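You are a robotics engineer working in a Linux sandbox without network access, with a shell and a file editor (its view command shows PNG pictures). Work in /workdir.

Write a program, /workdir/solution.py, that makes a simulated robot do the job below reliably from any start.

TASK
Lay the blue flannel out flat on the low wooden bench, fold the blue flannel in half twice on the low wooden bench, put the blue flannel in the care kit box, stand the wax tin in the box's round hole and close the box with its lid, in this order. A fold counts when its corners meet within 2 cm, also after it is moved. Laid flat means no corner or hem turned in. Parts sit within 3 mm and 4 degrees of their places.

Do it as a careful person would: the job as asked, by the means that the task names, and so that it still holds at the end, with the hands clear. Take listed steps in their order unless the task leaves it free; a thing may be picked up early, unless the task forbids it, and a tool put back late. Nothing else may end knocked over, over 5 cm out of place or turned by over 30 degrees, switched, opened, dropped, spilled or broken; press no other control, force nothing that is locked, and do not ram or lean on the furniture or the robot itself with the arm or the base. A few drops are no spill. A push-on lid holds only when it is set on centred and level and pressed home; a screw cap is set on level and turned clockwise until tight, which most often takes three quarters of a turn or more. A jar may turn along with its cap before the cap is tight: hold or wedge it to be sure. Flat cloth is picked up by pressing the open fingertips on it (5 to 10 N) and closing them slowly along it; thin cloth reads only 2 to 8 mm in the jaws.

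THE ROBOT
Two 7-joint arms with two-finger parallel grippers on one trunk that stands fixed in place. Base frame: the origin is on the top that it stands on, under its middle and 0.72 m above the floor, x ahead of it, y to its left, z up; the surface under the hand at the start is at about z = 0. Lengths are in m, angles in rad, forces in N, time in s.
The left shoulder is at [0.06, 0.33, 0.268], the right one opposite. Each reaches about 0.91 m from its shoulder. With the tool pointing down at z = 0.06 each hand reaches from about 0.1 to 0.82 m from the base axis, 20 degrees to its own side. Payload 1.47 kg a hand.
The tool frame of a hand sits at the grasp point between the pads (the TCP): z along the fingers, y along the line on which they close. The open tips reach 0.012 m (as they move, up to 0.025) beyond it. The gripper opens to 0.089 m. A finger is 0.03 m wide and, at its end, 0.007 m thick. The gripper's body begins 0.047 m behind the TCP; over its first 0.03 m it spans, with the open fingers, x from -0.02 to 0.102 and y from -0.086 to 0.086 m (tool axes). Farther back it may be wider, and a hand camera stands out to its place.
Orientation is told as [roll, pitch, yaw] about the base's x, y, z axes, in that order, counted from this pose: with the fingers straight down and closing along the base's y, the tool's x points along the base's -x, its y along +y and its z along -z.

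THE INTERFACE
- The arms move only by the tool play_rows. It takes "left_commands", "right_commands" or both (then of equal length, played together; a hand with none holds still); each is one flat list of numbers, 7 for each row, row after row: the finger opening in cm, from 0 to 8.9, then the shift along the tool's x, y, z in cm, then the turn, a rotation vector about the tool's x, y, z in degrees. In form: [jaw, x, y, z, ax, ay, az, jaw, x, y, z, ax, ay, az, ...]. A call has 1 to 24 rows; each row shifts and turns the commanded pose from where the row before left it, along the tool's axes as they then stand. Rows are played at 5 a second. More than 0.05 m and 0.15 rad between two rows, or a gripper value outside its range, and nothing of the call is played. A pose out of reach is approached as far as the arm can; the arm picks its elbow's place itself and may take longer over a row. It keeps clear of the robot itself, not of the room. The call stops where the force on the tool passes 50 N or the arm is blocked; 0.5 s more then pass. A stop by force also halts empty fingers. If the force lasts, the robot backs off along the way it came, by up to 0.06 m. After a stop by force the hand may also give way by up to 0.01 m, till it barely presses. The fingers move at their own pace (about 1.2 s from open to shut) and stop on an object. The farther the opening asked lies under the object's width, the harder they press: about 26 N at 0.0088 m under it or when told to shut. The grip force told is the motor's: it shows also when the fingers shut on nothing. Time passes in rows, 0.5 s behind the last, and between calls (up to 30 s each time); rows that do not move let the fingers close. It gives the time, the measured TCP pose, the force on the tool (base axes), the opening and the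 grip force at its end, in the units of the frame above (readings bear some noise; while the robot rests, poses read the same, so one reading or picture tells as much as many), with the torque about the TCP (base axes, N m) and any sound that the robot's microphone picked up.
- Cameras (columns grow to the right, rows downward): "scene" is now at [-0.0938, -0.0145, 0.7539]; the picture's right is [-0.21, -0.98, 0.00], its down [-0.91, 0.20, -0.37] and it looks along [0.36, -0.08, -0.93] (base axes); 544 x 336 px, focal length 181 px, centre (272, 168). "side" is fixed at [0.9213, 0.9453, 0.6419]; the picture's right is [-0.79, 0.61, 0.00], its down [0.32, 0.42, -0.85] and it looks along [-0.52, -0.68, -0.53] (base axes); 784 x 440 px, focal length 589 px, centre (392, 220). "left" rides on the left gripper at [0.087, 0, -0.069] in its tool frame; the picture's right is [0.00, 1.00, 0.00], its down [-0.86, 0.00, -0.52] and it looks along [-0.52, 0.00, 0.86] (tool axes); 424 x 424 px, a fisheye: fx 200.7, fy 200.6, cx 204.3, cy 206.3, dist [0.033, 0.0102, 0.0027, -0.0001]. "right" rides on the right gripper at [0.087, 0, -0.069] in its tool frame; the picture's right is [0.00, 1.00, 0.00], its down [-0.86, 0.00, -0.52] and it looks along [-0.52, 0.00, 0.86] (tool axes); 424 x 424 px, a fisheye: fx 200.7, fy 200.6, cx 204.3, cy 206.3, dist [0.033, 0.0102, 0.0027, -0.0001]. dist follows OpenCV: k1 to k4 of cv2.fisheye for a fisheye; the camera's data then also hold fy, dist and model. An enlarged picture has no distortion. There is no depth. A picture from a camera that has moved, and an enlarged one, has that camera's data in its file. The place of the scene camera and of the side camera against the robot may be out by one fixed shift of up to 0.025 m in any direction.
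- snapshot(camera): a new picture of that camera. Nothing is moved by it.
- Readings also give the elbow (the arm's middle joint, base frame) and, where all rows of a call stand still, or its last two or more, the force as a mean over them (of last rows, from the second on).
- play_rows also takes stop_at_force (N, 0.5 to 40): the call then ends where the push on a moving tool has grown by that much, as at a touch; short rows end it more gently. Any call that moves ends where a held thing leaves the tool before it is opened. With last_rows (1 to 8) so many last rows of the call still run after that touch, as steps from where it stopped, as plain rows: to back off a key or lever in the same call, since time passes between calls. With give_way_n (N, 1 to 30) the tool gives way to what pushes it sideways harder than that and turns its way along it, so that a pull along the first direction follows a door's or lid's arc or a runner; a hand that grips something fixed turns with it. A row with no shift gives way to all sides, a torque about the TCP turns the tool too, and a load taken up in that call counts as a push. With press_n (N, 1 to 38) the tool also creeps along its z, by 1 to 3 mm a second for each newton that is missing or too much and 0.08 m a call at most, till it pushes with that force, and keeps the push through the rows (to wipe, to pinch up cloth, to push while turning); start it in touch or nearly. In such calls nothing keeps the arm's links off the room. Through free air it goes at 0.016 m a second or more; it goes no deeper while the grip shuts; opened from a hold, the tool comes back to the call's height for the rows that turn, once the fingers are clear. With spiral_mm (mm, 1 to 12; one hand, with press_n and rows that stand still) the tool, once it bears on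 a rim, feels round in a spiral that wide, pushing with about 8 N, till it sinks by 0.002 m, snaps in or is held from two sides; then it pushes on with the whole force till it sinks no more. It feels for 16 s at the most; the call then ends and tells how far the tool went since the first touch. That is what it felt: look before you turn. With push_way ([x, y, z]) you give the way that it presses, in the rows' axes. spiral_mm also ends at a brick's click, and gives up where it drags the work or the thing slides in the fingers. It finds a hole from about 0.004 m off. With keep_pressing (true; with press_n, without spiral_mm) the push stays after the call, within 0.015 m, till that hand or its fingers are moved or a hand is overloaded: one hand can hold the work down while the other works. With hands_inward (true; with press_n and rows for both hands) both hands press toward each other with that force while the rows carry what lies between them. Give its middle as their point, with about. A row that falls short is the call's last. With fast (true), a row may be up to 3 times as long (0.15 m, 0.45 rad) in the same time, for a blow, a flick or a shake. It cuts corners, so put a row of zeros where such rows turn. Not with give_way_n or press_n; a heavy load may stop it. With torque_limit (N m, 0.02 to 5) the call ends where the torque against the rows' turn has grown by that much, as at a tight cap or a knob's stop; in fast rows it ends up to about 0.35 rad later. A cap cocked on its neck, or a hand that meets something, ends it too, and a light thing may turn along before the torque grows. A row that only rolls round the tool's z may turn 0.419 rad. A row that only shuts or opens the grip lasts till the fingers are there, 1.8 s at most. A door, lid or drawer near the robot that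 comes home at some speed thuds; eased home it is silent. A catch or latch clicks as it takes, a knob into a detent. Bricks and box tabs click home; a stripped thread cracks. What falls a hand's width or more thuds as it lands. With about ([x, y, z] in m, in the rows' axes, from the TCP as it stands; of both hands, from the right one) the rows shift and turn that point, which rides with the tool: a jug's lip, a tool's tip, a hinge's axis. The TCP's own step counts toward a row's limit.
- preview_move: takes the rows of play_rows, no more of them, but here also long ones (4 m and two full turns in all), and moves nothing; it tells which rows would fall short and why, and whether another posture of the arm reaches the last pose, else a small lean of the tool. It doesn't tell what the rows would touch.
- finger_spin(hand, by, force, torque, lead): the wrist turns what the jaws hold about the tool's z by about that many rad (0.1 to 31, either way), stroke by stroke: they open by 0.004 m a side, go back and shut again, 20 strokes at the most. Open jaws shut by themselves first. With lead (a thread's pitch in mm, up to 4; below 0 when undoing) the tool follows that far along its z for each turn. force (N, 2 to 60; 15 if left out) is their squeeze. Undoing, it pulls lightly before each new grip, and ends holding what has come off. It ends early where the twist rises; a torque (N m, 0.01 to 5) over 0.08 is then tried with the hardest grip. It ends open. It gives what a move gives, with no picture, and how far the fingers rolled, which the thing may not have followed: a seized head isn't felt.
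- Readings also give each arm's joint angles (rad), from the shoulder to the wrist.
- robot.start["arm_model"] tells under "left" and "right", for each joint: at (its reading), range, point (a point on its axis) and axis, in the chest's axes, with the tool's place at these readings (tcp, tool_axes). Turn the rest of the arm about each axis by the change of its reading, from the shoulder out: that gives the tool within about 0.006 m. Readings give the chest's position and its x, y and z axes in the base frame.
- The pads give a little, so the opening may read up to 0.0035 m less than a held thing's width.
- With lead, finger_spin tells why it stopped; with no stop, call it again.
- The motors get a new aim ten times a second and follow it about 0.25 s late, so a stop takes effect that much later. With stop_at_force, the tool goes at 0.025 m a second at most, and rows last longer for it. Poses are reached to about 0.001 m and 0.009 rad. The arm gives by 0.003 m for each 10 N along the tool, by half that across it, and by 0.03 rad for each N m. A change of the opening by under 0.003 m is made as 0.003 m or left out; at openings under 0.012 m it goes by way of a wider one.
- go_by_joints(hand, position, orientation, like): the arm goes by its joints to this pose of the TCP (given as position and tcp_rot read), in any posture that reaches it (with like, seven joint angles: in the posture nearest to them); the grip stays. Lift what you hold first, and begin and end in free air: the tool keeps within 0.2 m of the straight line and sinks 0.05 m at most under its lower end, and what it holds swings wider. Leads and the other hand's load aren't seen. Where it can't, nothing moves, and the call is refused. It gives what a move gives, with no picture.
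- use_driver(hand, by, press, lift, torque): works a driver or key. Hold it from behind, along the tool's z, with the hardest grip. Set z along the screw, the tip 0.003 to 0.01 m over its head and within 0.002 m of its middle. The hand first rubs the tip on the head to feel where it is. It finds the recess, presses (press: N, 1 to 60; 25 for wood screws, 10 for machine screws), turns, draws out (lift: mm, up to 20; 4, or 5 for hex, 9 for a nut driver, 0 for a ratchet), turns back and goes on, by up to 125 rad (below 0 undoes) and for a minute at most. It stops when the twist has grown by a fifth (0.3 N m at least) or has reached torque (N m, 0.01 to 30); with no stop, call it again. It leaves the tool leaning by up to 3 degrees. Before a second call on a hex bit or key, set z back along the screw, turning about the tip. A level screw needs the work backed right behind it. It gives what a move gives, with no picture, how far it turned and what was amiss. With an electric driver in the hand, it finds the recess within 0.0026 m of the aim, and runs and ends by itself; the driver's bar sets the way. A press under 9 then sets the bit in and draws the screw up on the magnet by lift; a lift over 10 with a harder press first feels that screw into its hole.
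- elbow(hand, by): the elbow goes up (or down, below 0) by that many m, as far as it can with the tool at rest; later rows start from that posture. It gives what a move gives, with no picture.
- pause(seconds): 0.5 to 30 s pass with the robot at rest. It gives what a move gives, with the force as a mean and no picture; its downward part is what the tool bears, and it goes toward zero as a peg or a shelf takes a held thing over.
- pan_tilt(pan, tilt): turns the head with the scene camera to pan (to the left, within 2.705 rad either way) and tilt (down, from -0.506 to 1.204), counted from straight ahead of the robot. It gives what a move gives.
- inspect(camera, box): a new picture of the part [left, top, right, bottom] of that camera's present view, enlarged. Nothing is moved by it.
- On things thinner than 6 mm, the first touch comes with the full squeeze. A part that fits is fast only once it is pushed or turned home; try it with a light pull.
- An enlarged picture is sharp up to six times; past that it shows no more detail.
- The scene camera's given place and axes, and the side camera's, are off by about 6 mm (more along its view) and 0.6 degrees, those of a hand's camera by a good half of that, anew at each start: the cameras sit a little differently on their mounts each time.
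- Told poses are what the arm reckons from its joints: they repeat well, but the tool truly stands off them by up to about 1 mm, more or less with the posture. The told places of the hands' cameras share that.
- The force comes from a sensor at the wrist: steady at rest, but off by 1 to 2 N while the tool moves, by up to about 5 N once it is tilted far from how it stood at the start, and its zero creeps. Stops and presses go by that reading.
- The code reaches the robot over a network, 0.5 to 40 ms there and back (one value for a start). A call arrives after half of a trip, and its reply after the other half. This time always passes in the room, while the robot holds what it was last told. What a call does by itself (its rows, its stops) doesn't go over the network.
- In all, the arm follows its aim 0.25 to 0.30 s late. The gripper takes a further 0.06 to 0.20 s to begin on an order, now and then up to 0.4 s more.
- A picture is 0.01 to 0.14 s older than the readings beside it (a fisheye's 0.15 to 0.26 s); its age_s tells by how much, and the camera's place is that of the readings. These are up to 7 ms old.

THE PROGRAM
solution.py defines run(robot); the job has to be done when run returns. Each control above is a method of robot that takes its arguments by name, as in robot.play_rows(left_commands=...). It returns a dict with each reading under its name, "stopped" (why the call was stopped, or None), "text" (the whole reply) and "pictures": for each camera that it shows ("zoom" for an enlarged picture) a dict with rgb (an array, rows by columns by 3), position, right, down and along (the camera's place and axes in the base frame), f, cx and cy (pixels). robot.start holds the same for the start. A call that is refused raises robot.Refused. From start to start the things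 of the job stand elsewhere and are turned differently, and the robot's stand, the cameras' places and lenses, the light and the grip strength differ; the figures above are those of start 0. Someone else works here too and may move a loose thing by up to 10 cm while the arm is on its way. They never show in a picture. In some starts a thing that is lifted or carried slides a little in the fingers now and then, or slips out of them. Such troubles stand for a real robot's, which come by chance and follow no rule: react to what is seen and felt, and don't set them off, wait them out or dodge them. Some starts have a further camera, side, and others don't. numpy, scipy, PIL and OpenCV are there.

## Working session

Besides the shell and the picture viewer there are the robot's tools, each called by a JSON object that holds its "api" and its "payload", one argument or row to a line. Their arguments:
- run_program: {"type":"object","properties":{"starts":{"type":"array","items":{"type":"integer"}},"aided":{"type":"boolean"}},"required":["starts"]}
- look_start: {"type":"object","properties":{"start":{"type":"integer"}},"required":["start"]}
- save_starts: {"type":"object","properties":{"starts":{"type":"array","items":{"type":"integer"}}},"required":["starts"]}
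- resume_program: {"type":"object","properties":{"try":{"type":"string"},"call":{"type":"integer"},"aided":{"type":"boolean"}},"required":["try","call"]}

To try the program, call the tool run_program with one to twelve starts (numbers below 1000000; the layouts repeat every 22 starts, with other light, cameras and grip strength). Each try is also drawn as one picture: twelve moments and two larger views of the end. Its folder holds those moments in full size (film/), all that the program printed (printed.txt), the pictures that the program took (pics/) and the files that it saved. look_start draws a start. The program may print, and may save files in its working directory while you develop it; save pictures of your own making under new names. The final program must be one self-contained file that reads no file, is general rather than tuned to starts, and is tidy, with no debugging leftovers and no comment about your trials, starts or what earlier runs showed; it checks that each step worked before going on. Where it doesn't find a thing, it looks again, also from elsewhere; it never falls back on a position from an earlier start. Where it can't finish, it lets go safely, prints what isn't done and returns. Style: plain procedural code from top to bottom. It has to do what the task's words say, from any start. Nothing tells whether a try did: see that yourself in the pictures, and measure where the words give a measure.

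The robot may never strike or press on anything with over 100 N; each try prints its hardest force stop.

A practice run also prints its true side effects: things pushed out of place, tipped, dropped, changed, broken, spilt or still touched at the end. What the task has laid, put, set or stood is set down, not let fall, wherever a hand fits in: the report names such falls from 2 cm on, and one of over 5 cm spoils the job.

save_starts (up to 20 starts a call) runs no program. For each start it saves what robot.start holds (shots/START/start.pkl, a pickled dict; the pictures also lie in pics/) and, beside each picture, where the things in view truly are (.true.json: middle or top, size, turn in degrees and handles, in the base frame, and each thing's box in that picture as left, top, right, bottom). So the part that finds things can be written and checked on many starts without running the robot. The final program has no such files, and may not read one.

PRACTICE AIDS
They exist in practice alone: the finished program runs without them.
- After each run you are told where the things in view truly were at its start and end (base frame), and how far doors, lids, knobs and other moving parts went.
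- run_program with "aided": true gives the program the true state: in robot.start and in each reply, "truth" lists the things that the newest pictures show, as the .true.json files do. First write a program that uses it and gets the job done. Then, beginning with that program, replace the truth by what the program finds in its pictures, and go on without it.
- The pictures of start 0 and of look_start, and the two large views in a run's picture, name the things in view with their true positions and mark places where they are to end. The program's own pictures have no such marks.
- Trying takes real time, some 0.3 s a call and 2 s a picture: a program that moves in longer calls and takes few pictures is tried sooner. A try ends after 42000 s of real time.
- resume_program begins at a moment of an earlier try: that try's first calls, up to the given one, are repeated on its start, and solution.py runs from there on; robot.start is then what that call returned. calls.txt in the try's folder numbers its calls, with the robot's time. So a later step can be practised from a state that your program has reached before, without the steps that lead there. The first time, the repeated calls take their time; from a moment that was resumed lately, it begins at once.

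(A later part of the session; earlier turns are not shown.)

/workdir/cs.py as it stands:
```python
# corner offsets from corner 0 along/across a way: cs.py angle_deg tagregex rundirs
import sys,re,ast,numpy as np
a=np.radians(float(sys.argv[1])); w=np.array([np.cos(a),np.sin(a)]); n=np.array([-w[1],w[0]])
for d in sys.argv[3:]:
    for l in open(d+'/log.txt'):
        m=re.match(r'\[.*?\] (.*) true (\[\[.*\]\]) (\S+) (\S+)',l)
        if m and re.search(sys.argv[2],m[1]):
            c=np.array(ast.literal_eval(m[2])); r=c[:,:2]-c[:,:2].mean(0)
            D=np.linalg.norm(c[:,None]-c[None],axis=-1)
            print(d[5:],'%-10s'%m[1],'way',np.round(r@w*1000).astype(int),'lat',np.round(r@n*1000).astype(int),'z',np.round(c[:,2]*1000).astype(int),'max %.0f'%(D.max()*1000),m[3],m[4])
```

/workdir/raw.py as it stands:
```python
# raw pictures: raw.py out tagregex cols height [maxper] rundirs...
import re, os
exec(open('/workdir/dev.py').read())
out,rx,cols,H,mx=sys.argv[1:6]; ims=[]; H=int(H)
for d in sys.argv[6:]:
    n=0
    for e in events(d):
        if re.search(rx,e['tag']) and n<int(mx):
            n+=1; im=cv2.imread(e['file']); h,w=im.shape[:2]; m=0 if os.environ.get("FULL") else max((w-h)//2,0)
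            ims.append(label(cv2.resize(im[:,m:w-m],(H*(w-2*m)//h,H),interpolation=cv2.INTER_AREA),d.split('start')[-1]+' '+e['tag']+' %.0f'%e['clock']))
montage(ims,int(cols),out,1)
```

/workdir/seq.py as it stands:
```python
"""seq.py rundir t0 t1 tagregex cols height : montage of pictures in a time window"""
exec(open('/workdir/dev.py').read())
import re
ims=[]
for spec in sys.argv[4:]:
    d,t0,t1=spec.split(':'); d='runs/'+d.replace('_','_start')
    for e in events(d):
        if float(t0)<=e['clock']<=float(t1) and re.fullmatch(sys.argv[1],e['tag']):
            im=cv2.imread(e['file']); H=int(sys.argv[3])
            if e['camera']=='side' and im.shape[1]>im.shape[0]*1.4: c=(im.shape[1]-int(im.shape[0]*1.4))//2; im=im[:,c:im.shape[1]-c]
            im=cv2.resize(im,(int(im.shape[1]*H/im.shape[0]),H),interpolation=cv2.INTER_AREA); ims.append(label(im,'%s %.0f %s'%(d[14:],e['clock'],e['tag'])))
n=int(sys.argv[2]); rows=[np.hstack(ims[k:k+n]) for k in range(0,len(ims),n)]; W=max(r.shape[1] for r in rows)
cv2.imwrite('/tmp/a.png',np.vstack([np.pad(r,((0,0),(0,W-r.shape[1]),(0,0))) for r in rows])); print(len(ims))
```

View /tmp/a.png

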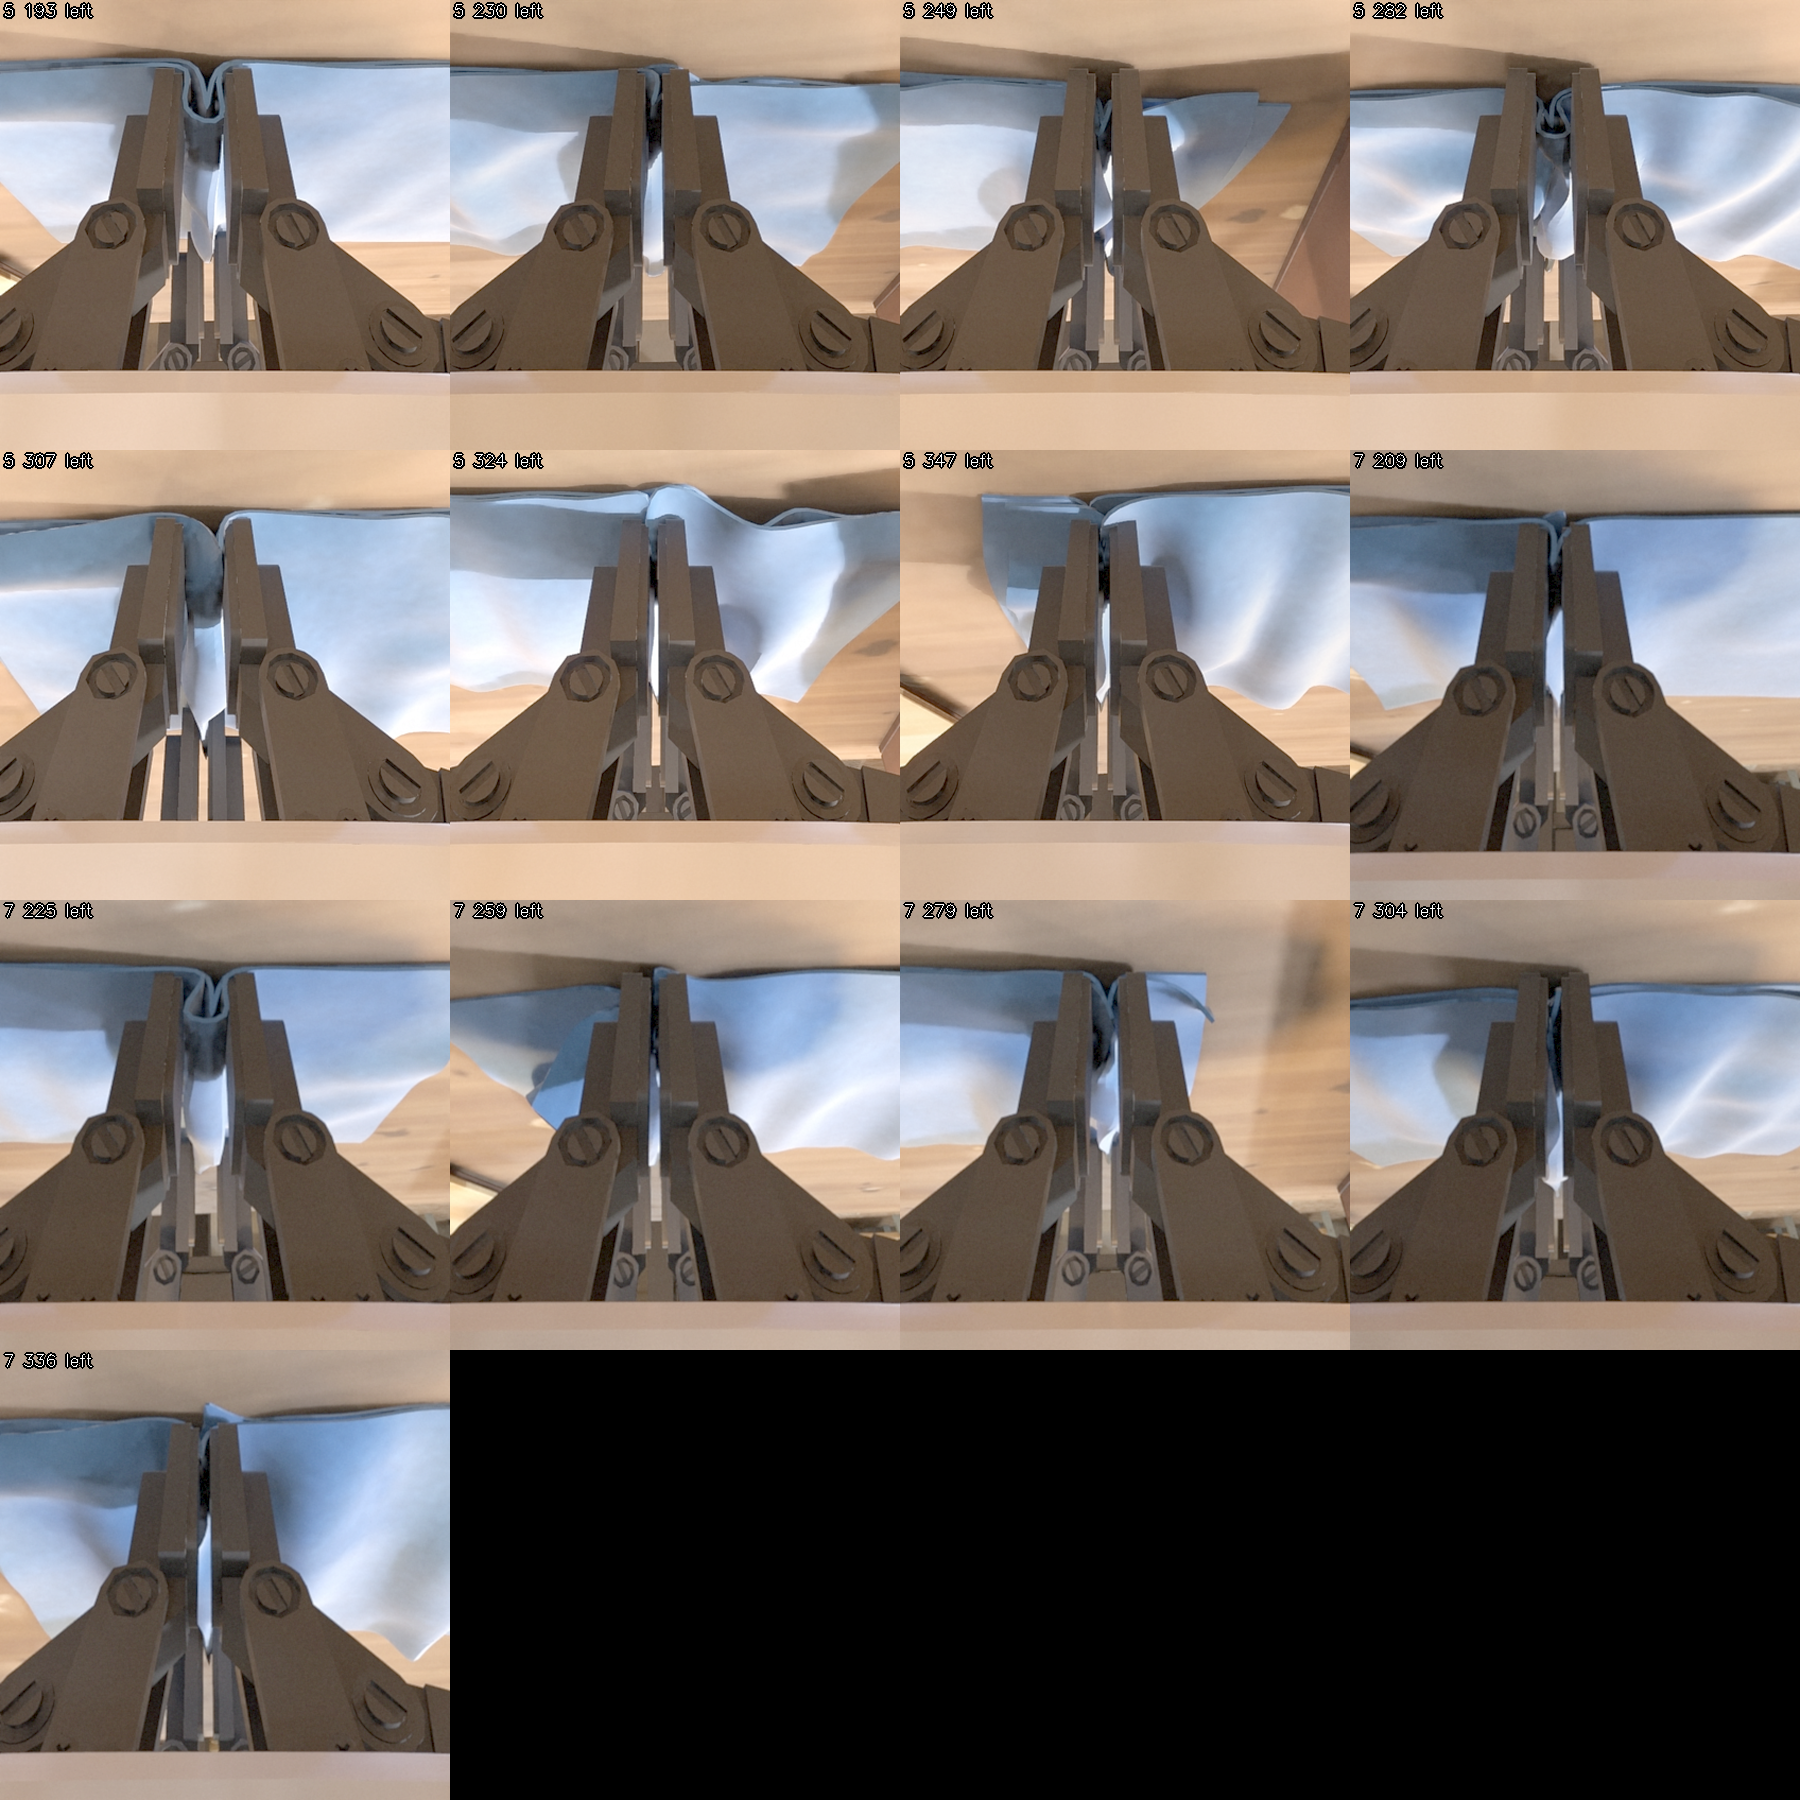

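```bash
cd /workdir; python3 seq.py "tin|tin held|box|box landed|zoom" 4 420 033_6:255:345; grep -n "check\|bite\|stopped" runs/033_start6/log.txt | tail -32 | cut -c1-220; cat src/l3.py; grep -n "^[A-Z_, ]* = " src/rigid.py src/vis.py
```

```text
11
91:[ 241.0  2047] bite right [ 0.4573  0.0705  0.0045 -4.0624  0.2058  0.1441  0.    ] F [0.7, 0.0, 6.0] w 0.0045 8.3 q [0.681, 0.578, 0.031, 1.869, 0.367, 0.702, 1.346]
97:[ 244.8  2125] bite left [ 0.2991  0.1265  0.1519 -1.7079 -0.2497  0.0414  0.    ] F [0.2, -2.1, 0.4] w 0.004 23.5 q [0.182, -0.607, 0.351, 2.733, 0.539, 0.976, 1.609]
98:[ 244.8  2125] bite right [ 0.2839  0.012   0.1506 -4.8473  0.2447 -0.0263  0.    ] F [0.1, 2.5, 0.0] w 0.004 8.3 q [0.792, -0.291, 0.147, 2.566, 0.269, 0.668, 2.449]
105:[ 260.9  2273] check box box share 0.79 err mm [0.8 1. ] deg 0.1 z 0.044 [0. 0.] true [0.721, 0.219, 0.022] 0
106:[ 273.5  2385] bite left [ 0.4919  0.0584  0.0022 -4.8912  0.01    0.0551  0.    ] F [2.6, -0.4, 7.6] w 0.0053 15.0 q [0.527, 0.475, 0.028, 2.023, 0.014, 0.696, -1.206]
107:[ 275.0  2413] bite left [ 0.4942  0.0596  0.0349 -4.8882  0.0017  0.0098  0.    ] F [0.3, -0.2, 0.3] w 0.0045 23.2 q [0.534, 0.384, 0.023, 2.059, -0.009, 0.709, -1.187]
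109:[ 280.4  2513] bite left [ 0.7742  0.2443  0.0163 -3.9283 -0.0086 -0.0608  0.    ] F [0.2, 0.0, 0.6] w 0.0045 22.7 q [0.19, 1.091, -0.147, 0.922, 0.15, 1.077, -0.726]
115:[ 289.5  2577] check box box share 0.69 err mm [0.7 0.4] deg -0.1 z 0.044 [0. 0.] true [0.721, 0.219, 0.022] 0
118:[ 290.7  2583] check box box share 0.72 err mm [1.1 0.1] deg -0.1 z 0.044 [0. 0.] true [0.721, 0.219, 0.022] 0
120:[ 294.4  2596] check tin tin share 0.79 err mm [1.  0.5] deg -0.0 z 0.032 [0. 0.] true [0.157, -0.056, 0.016] 0
121:[ 299.8  2615] bite left [ 0.1587 -0.0554  0.0129 -3.4922  0.0047 -0.0017  0.    ] F [0.1, 0.0, 0.4] w 0.0515 22.0 q [1.239, 0.143, 0.079, 2.508, -0.03, 0.496, 0.993]
122:[ 309.7  2665] stopped stopped in row 5 (left hand): the force on the tool changed by as much as was asked; the commanded pose now lies on the row's line, as far along as the tool got
123:[ 313.7  2687] stopped stopped in row 3 (left hand): it sank and bears again, or is held from two sides; the commanded pose is now the measured one
126:[ 319.3  2706] check box box share 0.75 err mm [0.5 0.5] deg -0.1 z 0.044 [0. 0.] true [0.721, 0.219, 0.022] 0
128:[ 322.0  2715] check tin tin share 0.91 err mm [-2.1  2.4] deg -0.0 z 0.032 [0. 0.] true [0.649, 0.29, 0.025] 10
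129:[ 328.4  2736] stopped stopped in row 7 (left hand): the force on the tool changed by as much as was asked; the commanded pose now lies on the row's line, as far along as the tool got
130:[ 335.1  2762] bite left [ 0.6474  0.2926  0.0298 -3.9302 -0.0021  0.005   0.    ] F [0.4, -0.3, 0.5] w 0.0512 22.6 q [0.052, 0.607, 0.012, 1.712, -0.005, 0.827, -0.723]
131:[ 342.9  2804] stopped stopped in row 10 (left hand): the force on the tool changed by as much as was asked; the commanded pose now lies on the row's line, as far along as the tool got
134:[ 348.5  2823] check box box share 0.79 err mm [0.1 0.4] deg 0.3 z 0.044 [0. 0.] true [0.721, 0.219, 0.022] 0
136:[ 351.1  2832] check tin tin share 0.88 err mm [-2.1  2.3] deg -0.0 z 0.032 [0. 0.] true [0.653, 0.285, 0.026] 12
137:[ 357.6  2851] stopped stopped in row 7 (left hand): the force on the tool changed by as much as was asked; the commanded pose now lies on the row's line, as far along as the tool got
138:[ 364.2  2871] bite left [ 0.6516  0.2868  0.0307 -3.9182  0.     -0.      0.    ] F [-0.5, 0.0, 3.1] w 0.0512 22.6 q [0.037, 0.616, 0.042, 1.696, -0.033, 0.829, -0.682]
139:[ 372.0  2905] stopped stopped in row 10 (left hand): the force on the tool changed by as much as was asked; the commanded pose now lies on the row's line, as far along as the tool got
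142:[ 377.4  2924] check box box share 0.70 err mm [0.1 0.3] deg 0.0 z 0.044 [0. 0.] true [0.721, 0.219, 0.022] 0
144:[ 380.2  2934] check tin tin share 0.88 err mm [-1.5  1.8] deg -0.0 z 0.032 [0. 0.] true [0.653, 0.286, 0.026] 12
145:[ 386.7  2955] stopped stopped in row 7 (left hand): the force on the tool changed by as much as was asked; the commanded pose now lies on the row's line, as far along as the tool got
146:[ 393.8  2979] bite left [ 0.6517  0.2878  0.0304 -3.9302  0.0014  0.0014  0.    ] F [0.0, 0.1, 0.5] w 0.0512 22.8 q [0.051, 0.618, 0.024, 1.693, -0.021, 0.831, -0.705]
147:[ 399.4  3007] stopped stopped in row 3 (left hand): the held thing left the tool; the commanded pose is now the measured one
159:    raise Trouble(stopped)
160:<run_path>.Trouble: stopped in row 3 (left hand): the held thing left the tool; the commanded pose is now the measured one
162:[ 400.4  3013] stopped stopped in row 1 (left hand): the force on the tool changed by as much as was asked; the commanded pose now lies on the row's line, as far along as the tool got
185: l51.5 held x1.4 z-13.0 s1.14/0.89 touch9.0 spiral3.9 top42.9 tin off4.5 l51.2 held x2.5 z-26.0 s0.87/0.85 touch0.2 top44.0 tin off2.6 l51.2 held x2.5 z-26.0 s0.76/0.86 touch-0.3 top44.0 tin off2.5 l51.2 held x2.1 z-

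def free_hands():
    for hand in HANDS:
        if JAW[hand] == 0 and holds(hand):
            move({hand: changed(measured(hand), z=0.008)}, step=0.02, stop_at_force=6)
    let_go(HANDS, 0.05)

def run(robot):
    ROBOT.update(robot.start, robot=robot)
    JAW.update({h: width(h) for h in HANDS})
    MOUNT.update(left=np.array([0.0007, 0, -0.0018, 0.0017, 0.0031, -0.0021]), right=np.array([-0.0024, -0.002, -0.0096, -0.0003, 0.004, -0.002]))
    AT.update(box=np.array([0.686, 0.254, np.pi / 4, RIM, 0, 0]), lid=np.array([0.208, -0.213, np.pi / 4, LID_TOP, 0, 0]), tin=np.array([0.12, -0.018, 0, TIN_TOP, 0, 0]), flannel=np.array([0.429, 0.087]))
    V.update({"f1press": 7, "f2press": 7, "bias1": 0.0057, "bias2": 0.0025, "crease in": 0.004, "hem in": 0.001, "open2": 0.045, "lean2": 0.22, "inside": 0.035, "lean3": 0.07, "end": 0.045, "press3": 8})
    SIDECAM["side"] = {k: np.array(v) for k, v in {'position': [1.352, 0.3699, 0.5947], 'right': [-0.126, 0.992, 0.0], 'down': [0.4617, 0.0586, -0.8851], 'along': [-0.8781, -0.1115, -0.4654], 'f': 604.4, 'cx': 392.0, 'cy': 220.0}.items()}
    if type(robot).__name__ == "Mock": SIDECAM.clear()
    if type(robot).__name__ == "Mock": robot.cloth = rectangle(AT["flannel"], 0.72, (0.295, 0.295)); robot.box[:2] = AT["box"][:2]
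    try:
        first = np.array([-0.3315, 0.9434]); way = np.array([-0.9414, -0.3374]); AT["flannel"] = np.array([0.39, 0.08])
        V.update({"inside": 0.042, "mode": "scoop", "shift": 0.0, "hang3": 0.14, "end": 0.055, "iron": 0.01, "pat in": 0.012, "pat yaw": 0, "before": True, "pats": ((0, -0.05), (1, -0.05)),
                  "lay": ((0.19, 0.17, 0), (0.125, 0.135, 0), (0.03, 0.03, 0), (0, 0.015, 0))})
        V.update(XVAR)
        if type(robot).__name__ == "Mock": robot.cloth = rectangle(AT["flannel"], 0.33, (0.148, 0.148))
        view = see_closely(0.25, "fold2")
        if V["before"]:
            flatten(view, (way, first), 0.0)
            view = see_closely(0.25, "flattened"); cloth_stat("flattened")
        ways = into_box(view, way, first)
        view = see_closely(0.27, "boxed"); cloth_stat("boxed")
        flatten(view, ways, FLOOR)
        view = see_closely(0.27, "done"); cloth_stat("done")
    except Trouble as e:
        STAT.append(str(e)[:100]); log(traceback.format_exc())
        free_hands()
    print(*STAT, "real", round(time.time() - T0))
src/rigid.py:5:BOX = np.array([0.212, 0.282])   # the lid has the same outline
src/rigid.py:6:RIM, WALL, INSERT, FLOOR = 0.044, 0.006, 0.015, 0.005
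src/rigid.py:7:HOLE = np.array([0.0, 0.1, INSERT - RIM])
src/rigid.py:8:LID_TOP, LID_SEATED = 0.010, 0.048
src/rigid.py:9:TIN_RADIUS, TIN_TOP, HOLE_RADIUS = 0.026, 0.032, 0.027
src/rigid.py:10:TIN_RINGS = (0.0205, TIN_RADIUS)
src/rigid.py:11:MAST_RADIUS = 0.07               # of the foot of the mast that carries the robot's head
src/rigid.py:12:YELLOW, BLUISH = np.array([-1.0, 2.0, -1.0]), np.array([-1.0, 0.0, 1.0])
src/rigid.py:13:MAPLE = YELLOW + [0, 0.25, 0]
src/rigid.py:14:BENCH = np.zeros(3)              # the logarithm of the bench's colour
src/vis.py:4:MOUNT = {"left": np.zeros(6), "right": np.zeros(6)}
```

View /tmp/a.png

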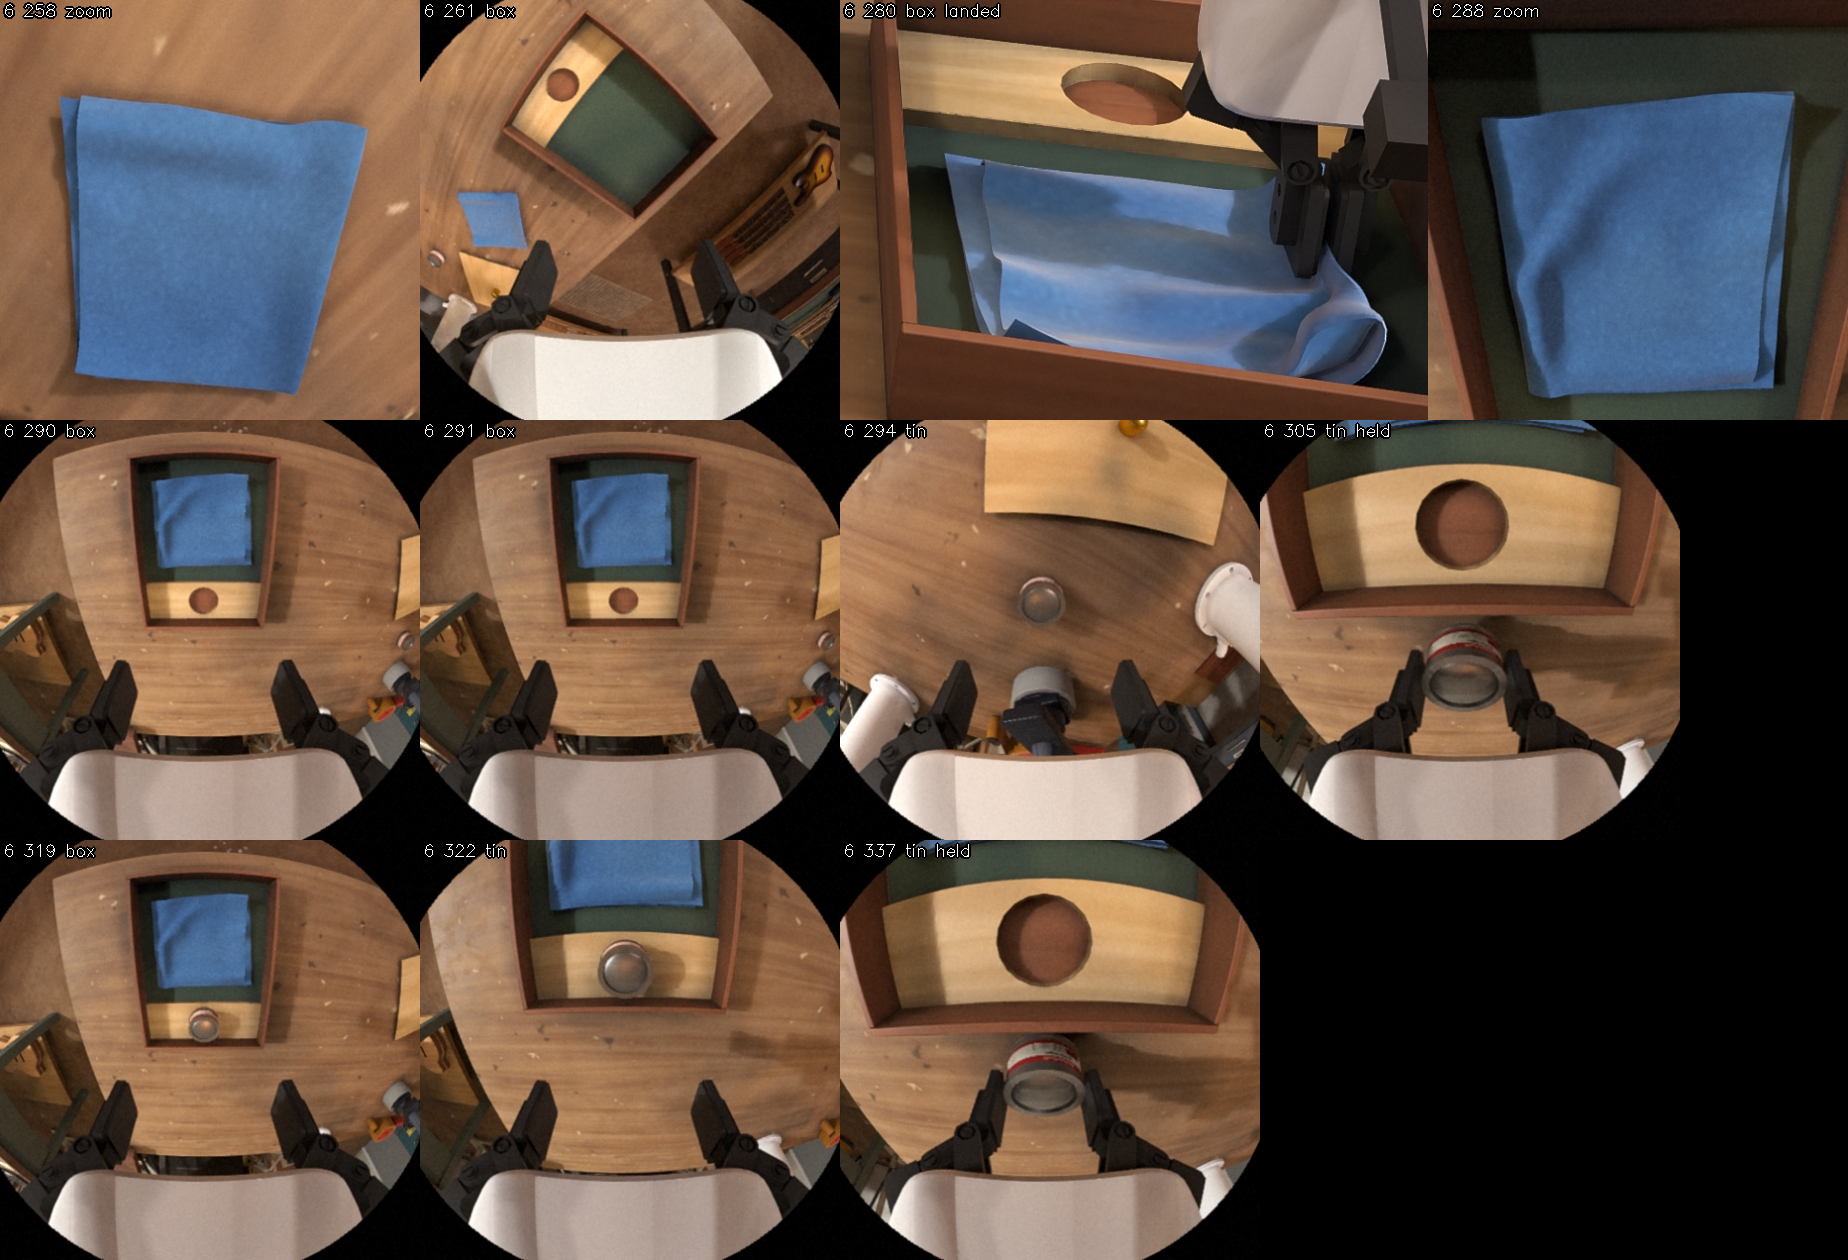

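```bash
cd /workdir; for r in 028 029 030 031 032; do for d in runs/${r}_start*; do sed -n '/STAT/,$p' $d/log.txt | grep "held x" | cut -c1-260 | sed "s/^/${d#runs\/} /"; done; done 2>/dev/null | head -60; grep -n "work place\|stopped\|fold paths" runs/033_start11/log.txt | cut -c1-200 | head; python3 seq.py "zoom|flannel" 4 420 033_11:85:135 033_0:160:206
```

```text
028_start0  lid z10.5 t0.7 l24.0 held x0.2 z-0.3 a0.2 s1.00 touch2.0 spiral-3.8 lid z48.3 t0.0 top48.4 @537
028_start1  lid z11.4 t0.5 l24.0 held x0.0 z-0.0 a0.0 s0.00 !! the lid has slid in the fingers lid z13.4 t0.7 l24.0 held x0.0 z-0.0 a0.0 s0.00 !! the lid has slid in the fingers lid z13.3 t0.7 l24.0 held x0.0 z-0.0 a0.0 s0.00 !! the lid has slid in the fingers lid z45.6 
028_start10  lid z11.8 t0.4 l24.0 held x0.0 z-0.0 a0.0 s0.00 !! the lid has slid in the fingers lid z12.2 t0.5 l24.0 held x0.0 z-0.0 a0.0 s0.00 !! the lid has slid in the fingers lid z12.2 t0.6 l24.0 held x0.0 z-0.0 a0.0 s0.00 !! the lid has slid in the fingers lid z12.2 
028_start11  lid z12.2 t0.7 l24.0 held x1.8 z2.2 a-0.2 s0.94 touch-0.7 lid z49.2 t0.2 top46.7 @557
028_start2  lid z11.9 t0.5 l24.1 held x1.8 z-2.5 a-0.1 s0.94 touch5.6 spiral-4.7 lid z49.0 t0.5 top47.4 @521
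028_start3  lid z12.2 t0.1 l24.0 held x0.4 z0.4 a0.1 s1.00 touch0.5 lid z49.6 t0.2 top47.4 @534
028_start4  lid z11.2 t0.9 l24.1 held x1.3 z0.9 a0.1 s1.00 touch-0.3 lid z49.0 t0.4 top47.4 @486
028_start5  lid z11.5 t0.8 l24.0 held x-0.8 z0.1 a0.0 s1.00 touch0.2 lid z48.7 t0.8 top47.6 @375
028_start6  lid z11.5 t0.6 l24.0 held x0.7 z1.4 a0.4 s0.94 touch0.7 lid z48.7 t0.6 top47.3 @568
028_start7  lid z11.0 t0.2 l24.1 held x1.3 z0.1 a0.1 s1.00 touch-0.4 lid z48.7 t0.6 top47.8 @517
028_start8  lid z11.5 t0.7 l24.0 held x-1.9 z-3.4 a-0.0 s1.00 touch8.6 spiral-2.6 lid z49.7 t1.1 top47.2 @688
028_start9  lid z12.3 t0.2 l24.1 held x-0.2 z1.1 a-0.2 s1.00 touch0.0 lid z51.0 t0.3 top48.1 @563
032_start0  l50.9 held x2.1 z-13.0 s1.00/1.06 touch-0.4 top37.3 tin off0.4 @348
032_start1  l51.8 held x-0.4 z-13.0 s1.10/1.01 touch9.3 spiral-0.9 top36.4 tin off1.5 @357
032_start10  l51.6 held x0.0 z-13.0 s0.99/1.01 touch6.7 spiral-3.8 top36.1 tin off1.9 @360
032_start2  l52.2 !! stopped in row 5 (left hand): the held thing left the tool;  l52.2 held x0.7 z-13.0 s1.11/1.04 touch8.6 spiral2.3 !! tin @382
032_start3  l51.2 held x13.4 z-15.0 s1.23/1.07 !! the tin has slid in the fingers l52.0 held x1.8 z-13.0 s1.07/1.06 touch8.5 spiral2.0 !! tin @446
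032_start4  l51.9 held x2.5 z-15.0 s0.71/0.83 touch7.3 spiral-2.6 top36.5 tin off2.1 @360
032_start5  l51.2 held x-0.7 z-13.0 s1.10/1.02 touch-0.1 top36.5 tin off0.7 @465
032_start6  l51.5 !! stopped in row 5 (left hand): the held thing left the tool;  l51.5 held x2.1 z-15.0 s1.00/1.08 touch-0.8 !! tin @392
032_start7  l51.5 held x11.7 z-13.0 s1.27/1.14 !! the tin has slid in the fingers l50.5 held x3.2 z-13.0 s1.08/1.11 touch0.2 !! tin @364
032_start8  l0.0 !! the fingers missed l50.4 held x10.2 z-13.0 s1.18/1.03 !! the tin has slid in the fingers !! tin @380
14:[  44.1   177] work place [0.4  0.16] [0.7071 0.7071] room 0.015088247144370417 arms 0.030519336454507218
26:[ 130.0   829] fold paths {'left': array([[ 0.5007,  0.2808,  0.007 , -2.406 ,  0.    ,  0.    ,  0.045 ],
39:[ 139.5   859] stopped stopped in row 3 (left hand): the force on the tool changed by as much as was asked; the commanded pose now lies on the row's line, as far along as the tool got
40:[ 140.8   867] stopped stopped in row 4 (left hand): the force on the tool changed by as much as was asked; the commanded pose now lies on the row's line, as far along as the tool got
61:    raise Trouble(stopped)
62:<run_path>.Trouble: stopped in row 4 (left hand): the force on the tool changed by as much as was asked; the commanded pose now lies on the row's line, as far along as the tool got
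75:[ 167.1   961] fold paths {'left': array([[ 0.5009,  0.2809,  0.007 , -2.4045,  0.    ,  0.    ,  0.045 ],
88:[ 177.4   991] stopped stopped in row 3 (left hand): the force on the tool changed by as much as was asked; the commanded pose now lies on the row's line, as far along as the tool got
89:[ 178.7   997] stopped stopped in row 4 (left hand): the force on the tool changed by as much as was asked; the commanded pose now lies on the row's line, as far along as the tool got
110:    raise Trouble(stopped)
10
```

View /tmp/a.png

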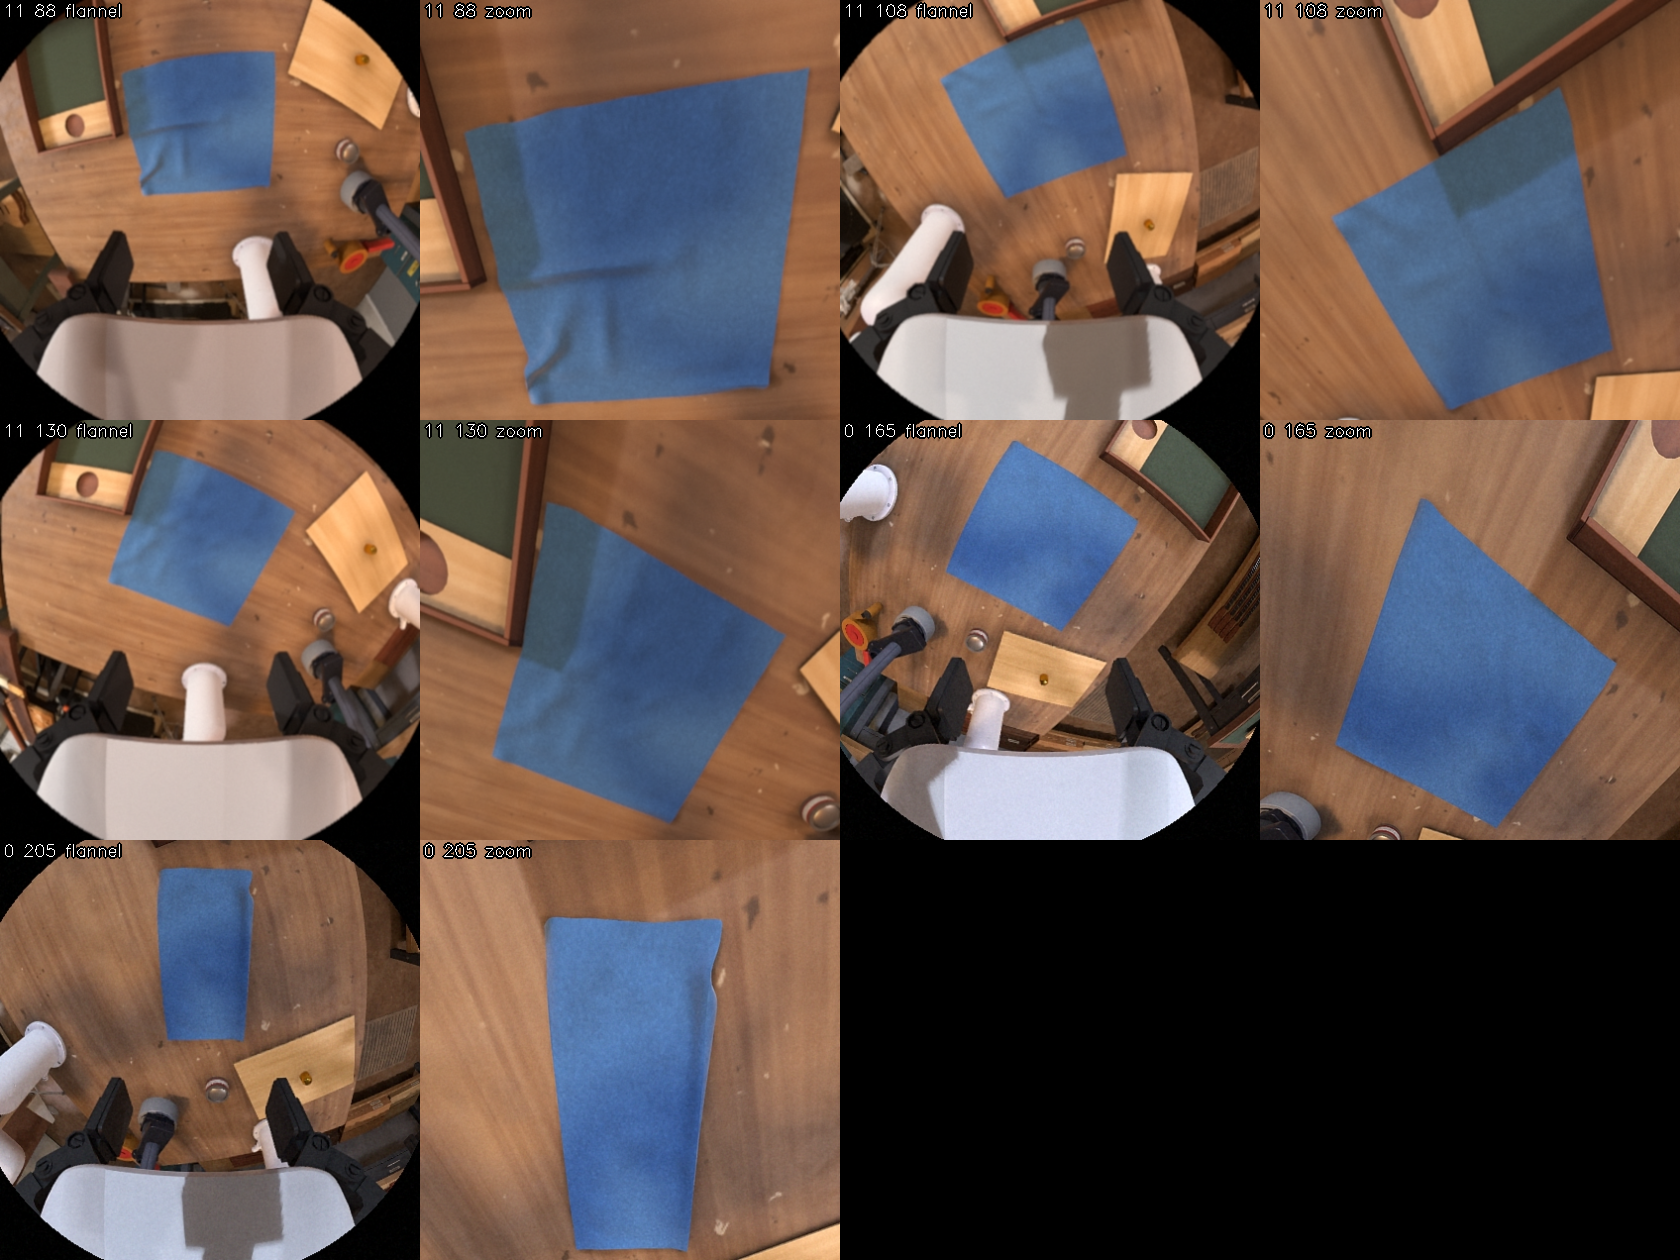

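```bash
cd /workdir; cat dev.py | head -60; cat mock.py | head -120; for s in 2 4 5 6 7 9; do ls runs/033_start$s/pics | grep -c side; done; head -5 runs/033_start4/calls.txt; cat lab.sh
```

```text
import glob,json,sys,pickle,os,time
from m import montage
for _f in ('head','vis','clothvis','motion','rigid','plan'):
    if os.path.exists(f'/workdir/src/{_f}.py'): exec(open(f'/workdir/src/{_f}.py').read())
np.set_printoptions(precision=4,suppress=True,linewidth=170)
def log(*a): print(*a)
def loadpic(f,camera=None):
    p=json.load(open(f.replace('.png','.json')))
    for k in('position','right','down','along'):p[k]=np.array(p[k])
    p['rgb']=cv2.imread(f)[...,::-1].copy()
    p['camera']=camera or f.split('_')[-1][:-4]
    return p
def load(i):
    s=pickle.load(open(f'/workdir/shots/{i}/start.pkl','rb'));th={}
    for f in glob.glob(f'/workdir/shots/{i}/pics/*.true.json'):
        for t in json.load(open(f))['things']: th[t['name']]=t
    for k,p in s['pictures'].items(): p['camera']=k
    return s,th
def events(d):
    ev=pickle.load(open(glob.glob(d+'/**/events.pkl',recursive=True)[0],'rb'))
    fs=[f for f in sorted(glob.glob(d+'/pics/*.png')) if not os.path.basename(f).startswith('000_')]
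    fs=fs[-len(ev):] if len(fs)>len(ev) else fs
    for e,f in zip(ev,fs): e['file']=f
    return ev
def evpic(e):
    MOUNT.update(e['mount']); return loadpic(e['file'],e['camera'])
def etruth(e,name):
    for t in e['truth'] or []:
        if t['name']==name: return t
def disp(im): return np.ascontiguousarray(np.clip(im,0,255).astype(np.uint8)[::-1,::-1,::-1])
def dpx(c,half,P,cell=0.001): return (int(round((c[1]+half-P[1])/cell-.5)),int(round((c[0]+half-P[0])/cell-.5)))
def label(im,t):
    im=np.ascontiguousarray(im); cv2.putText(im,t,(3,16),0,.55,(0,0,0),3); cv2.putText(im,t,(3,16),0,.55,(255,255,255),1); return im
"""Kinematic stand-in for the robot with a crude renderer: lets all code paths run and checks row limits."""
import sys,pickle,numpy as np,glob,json,os,cv2
from scipy.spatial.transform import Rotation as Rot
R0=np.diag([-1.,1,-1])
rng=np.random.default_rng(0)
TEX=1+0.12*cv2.GaussianBlur(rng.normal(size=(1600,1600)),(0,0),2)*5
def H(a): return np.array([np.cos(a),np.sin(a)])
def rect(c,yaw,a,b): u,v=H(yaw)*a/2,H(yaw+np.pi/2)*b/2; return np.array([u+v,v-u,-u-v,u-v])+c[:2]
class Mock:
    class Refused(Exception): pass
    def __init__(s,i):
        s.start=pickle.load(open(f'/workdir/shots/{i}/start.pkl','rb')); th={}
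        for f in glob.glob(f'/workdir/shots/{i}/pics/*.true.json'):
            for t in json.load(open(f))['things']: th[t['name']]=t
        s.r={k:v for k,v in s.start.items() if k!='pictures'}
        s.box=np.r_[np.array(th['care kit box inside']['top'][:2])+[-.0248,.0248],np.pi/4,0]
        s.lid=np.r_[th['maple box lid']['centre'][:2],np.radians(th['maple box lid']['yaw']),0]; s.tin=np.r_[th['red wax tin']['centre'][:2],0,0]
        oc=np.array(th['blue flannel']['own_corners'])[:,:2]; d=oc[2]-oc[3]; n=np.array([d[1],-d[0]])/np.linalg.norm(d)*0.13
        s.cloth=np.array([oc[3]+n,oc[2]+n,oc[2],oc[3]]); s.own=None; s.held=None; s.cam=s.start['pictures']['left']; s.tell(); s.start['truth']=s.r['truth']; s.start['pictures']={}
    def tell(s):
        oc=np.c_[s.cloth if s.own is None else s.own,[0]*4]
        s.r['truth']=[dict(name='blue flannel',own_corners=oc.tolist(),centre=[*s.cloth.mean(0),0],top_z=.01,lies_open=.99)]+[dict(name=n,centre=[*p[:2],p[3]],yaw=np.degrees(p[2]),tilt=0) for n,p in(('care kit box',s.box),('maple box lid',s.lid),('red wax tin',s.tin))]
    def pose(s,h): return np.array(s.r[h+'_position']),Rot.from_euler('xyz',s.r[h+'_tcp_rot']).as_matrix()@R0
    def play_rows(s,fast=False,**k):
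        s.r['stopped']=None
        for h in('left','right'):
            if h+'_commands' not in k: continue
            rows=np.array(k[h+'_commands']).reshape(-1,7); assert len(rows)<=24
            p,R=s.pose(h); q=list(s.r[h+'_joint angles']); sh=np.array([.06,.33 if h=='left' else -.33]); q[2]=0
            for r in rows:
                m=3 if fast else 1
                assert np.linalg.norm(r[1:4])<=5*m and np.radians(np.linalg.norm(r[4:]))<=.15*m and 0<=r[0]<=8.9,r
                a0=np.arctan2(*(p[:2]-sh)[::-1]); dp=R@r[1:4]/100; p=p+dp;R=R@Rot.from_rotvec(r[4:],degrees=True).as_matrix()
                q[6]+=(-np.radians(r[6])-(np.arctan2(*(p[:2]-sh)[::-1])-a0))*(1 if h=='left' else -1)
                w=p-0.0*R[:,2]-0.3*R[:,2]; d=np.linalg.norm([np.linalg.norm(w[:2]-sh)-0.076,w[2]-0.321])
                if d>0.655 or abs(q[6])>3.05: print('  !! out of range',h,p.round(3),round(d,3),round(q[6],2))
                if h=='left':
                    if s.held is not None: s.held+=[dp[0],dp[1],-np.radians(r[6]),dp[2]]
                    if r[0]>0.1: s.held=None
                    elif s.held is None:
                        for t in(s.tin,s.lid):
                            if np.linalg.norm(t[:2]-p[:2])<.01 and p[2]<t[3]+.05: s.held=t
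            if k.get('stop_at_force') in (3,4) and h=='left':
                dz=(0.053 if s.held is s.lid else 0.018 if s.held is s.tin else 0.048 if s.lid[3]>0.02 else 0.037)+0.025-p[2]; p=p+[0,0,dz]
                if s.held is not None: s.held[3]+=dz
            s.r[h+'_position']=list(p);s.r[h+'_tcp_rot']=list(Rot.from_matrix(R@R0).as_euler('xyz'));s.r[h+'_joint angles']=q
            s.r[h+'_grip_width']=max(rows[-1,0]/100,.004) if s.held is None or h=='right' else (.051 if s.held is s.tin else .02);s.r[h+'_grasp_force']=25
        s.r['clock']+=len(rows)*.2+.5
        return dict(s.r,pictures={})
    def go_by_joints(s,hand,position,orientation,like):
        p0,R0_=s.pose(hand); s.r['stopped']=None; s.r[hand+'_joint angles']=list(like); s.r[hand+'_position']=list(position); s.r[hand+'_tcp_rot']=list(orientation); s.r['clock']+=1.5
        p,R=s.pose(hand); sh=np.array([.06,.33 if hand=='left' else -.33]); w=p-0.3*R[:,2]; d=np.linalg.norm([np.linalg.norm(w[:2]-sh)-0.076,w[2]-0.321])
        if d>0.655 or abs(like[6])>3.05: print('  !! joints out of range',hand,p.round(3),round(d,3),round(like[6],2))
        if hand=='left' and s.held is not None: s.held+=[*(p-p0)[:2],np.arctan2(R[1,0],R[0,0])-np.arctan2(R0_[1,0],R0_[0,0]),(p-p0)[2]]
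        return dict(s.r,pictures={})
    def pause(s,seconds): return dict(s.r,pictures={})
    def camera(s,h):
        p,R=s.pose(h); al=np.array([-.52,0,.854]); return dict(s.cam,position=p+R@[.087,0,-.069],right=R[:,1],along=R@al,down=R@np.cross(al,[0,1,0]))
    def render(s,c):
        eye,d=s.g['rays'](c,np.stack(np.meshgrid(np.arange(424.),np.arange(424.)),-1),np.zeros(6)); d[...,2]=np.minimum(d[...,2],-1e-3)
        at=lambda z:(eye+d*((z-eye[2])/d[...,2:]))[...,:2]
        def loc(p,z): q=at(z+p[3])-p[:2]; return q@H(p[2]),q@H(p[2]+np.pi/2)
        ij=((at(0)+.5)*1000).astype(int)%1600; im=TEX[ij[...,0],ij[...,1]][...,None]*np.array([160,120,90.])
        u,v=loc(s.box,.005); ins=(abs(u)<.106)&(abs(v)<.141); im[ins]=(65,80,65); im[ins&(v>.065)]=(130,75,55)
        u,v=loc(s.box,.015); im[(abs(u)<.106)&(abs(v-.103)<.038)&(np.hypot(u,v-.1)>.027)]=(225,185,115)
        q=at(.002); e=np.roll(s.cloth,-1,0)-s.cloth; cr=np.array([e[k,0]*(q[...,1]-s.cloth[k,1])-e[k,1]*(q[...,0]-s.cloth[k,0]) for k in range(4)])
        im[(cr>0).all(0)|(cr<0).all(0)]=(70,120,190)
        for z in np.linspace(0.005,.044,12):
            u,v=loc(s.box,z); o=np.maximum(abs(u)-.106,abs(v)-.141); im[(o<0)&(o>-.006)]=(130,75,55)
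        u,v=loc(s.tin,.032); im[np.hypot(u,v)<.026]=(150,140,135); im[np.hypot(u,v)<.0205]=(110,100,97)
        u,v=loc(s.lid,.01); im[(abs(u)<.106)&(abs(v)<.141)]=(225,185,115)
        u,v=loc(s.lid,.025); im[np.hypot(u,v)<.01]=(170,120,20)
        s.tell(); return dict(c,rgb=np.clip(cv2.GaussianBlur(im,(0,0),.7),0,255).astype(np.uint8))
    def snapshot(s,camera): p=s.render(s.camera(camera)); return dict(s.r,pictures={camera:p})
    def inspect(s,camera,box):
        assert min(box)>=0 and max(box)<=424,box
        c=s.camera(camera); _,d=s.g['rays'](c,np.array([[(box[0]+box[2])/2,(box[1]+box[3])/2]]),np.zeros(6)); al=d[0]; ri=np.cross(c['down'],al); ri/=np.linalg.norm(ri)
        p=s.render(dict(position=c['position'],along=al,right=ri,down=np.cross(al,ri),f=212/np.tan((box[2]-box[0])/400),cx=212,cy=212)); return dict(s.r,pictures={'zoom':p})
def hook(g,m):
    def after(name,f):
        o=g[name]
        def w(*a,**k): r=o(*a,**k); f(r,*a); m.tell(); return r
        g[name]=w
    AT=g['AT']; ang=g['angle_of']
    def sp(r,plan): m.cloth=rect(plan['centre'],ang(plan['along']),.296,.28)
    def st(r,*a): m.cloth=rect(m.cloth.mean(0),ang(m.cloth[0]-m.cloth[1]),.296,.296)
    def fo(r,grips,take,*a): m.cloth=rect(AT["flannel"],ang(AT["creases"][-1]),.148,.296 if len(AT["creases"])==1 else .15)
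    def bo(r,*a): m.cloth=rect(m.box[:2]+.035*H(-np.pi/4),m.box[2],.15,.15)
    after('lay_out',sp); after('fold',fo); after('into_box',bo); after('smooth',st)
    o=g['second_corner']
    def sc(first,corner,near,bite):
        p=corner['point']; d=(near-p)/np.linalg.norm(near-p); n=np.array([-d[1],d[0]])*(1-2*corner['side'])*.12
        m.cloth=np.array([p,p+.26*d,p+.26*d+n,p+n]); m.tell(); return o(first,corner,near,bite)
    g['second_corner']=sc
if __name__=='__main__':
    for i in sys.argv[1:]:
        os.makedirs('/tmp/mock'+i,exist_ok=True);os.chdir('/tmp/mock'+i)
        if os.path.exists('log.txt'): os.remove('log.txt')
        g={};exec(compile(open('/workdir/solution.py').read(),'/workdir/solution.py','exec'),g);m=Mock(int(i));m.g=g;hook(g,m);g['run'](m);print(i,*g['STAT'])
2
2
2
2
2
2
1 2.7 s go_by_joints
2 5.4 s go_by_joints
3 6.2 s play_rows
4 6.2 s snapshot
5 8.5 s go_by_joints
#!/bin/bash
# montage of the newest run
N=$(ls -d runs/* | tail -${2:-1}); python3 raw.py /tmp/a.png "${1:-bared zoom|fold2 zoom|boxed zoom|f2|scoop|box$}" ${3:-5} ${4:-320} 20 $N; python3 cs.py 19 "fold2|f2 |scoop" $N; python3 cs.py 45 "box" $N; date
```

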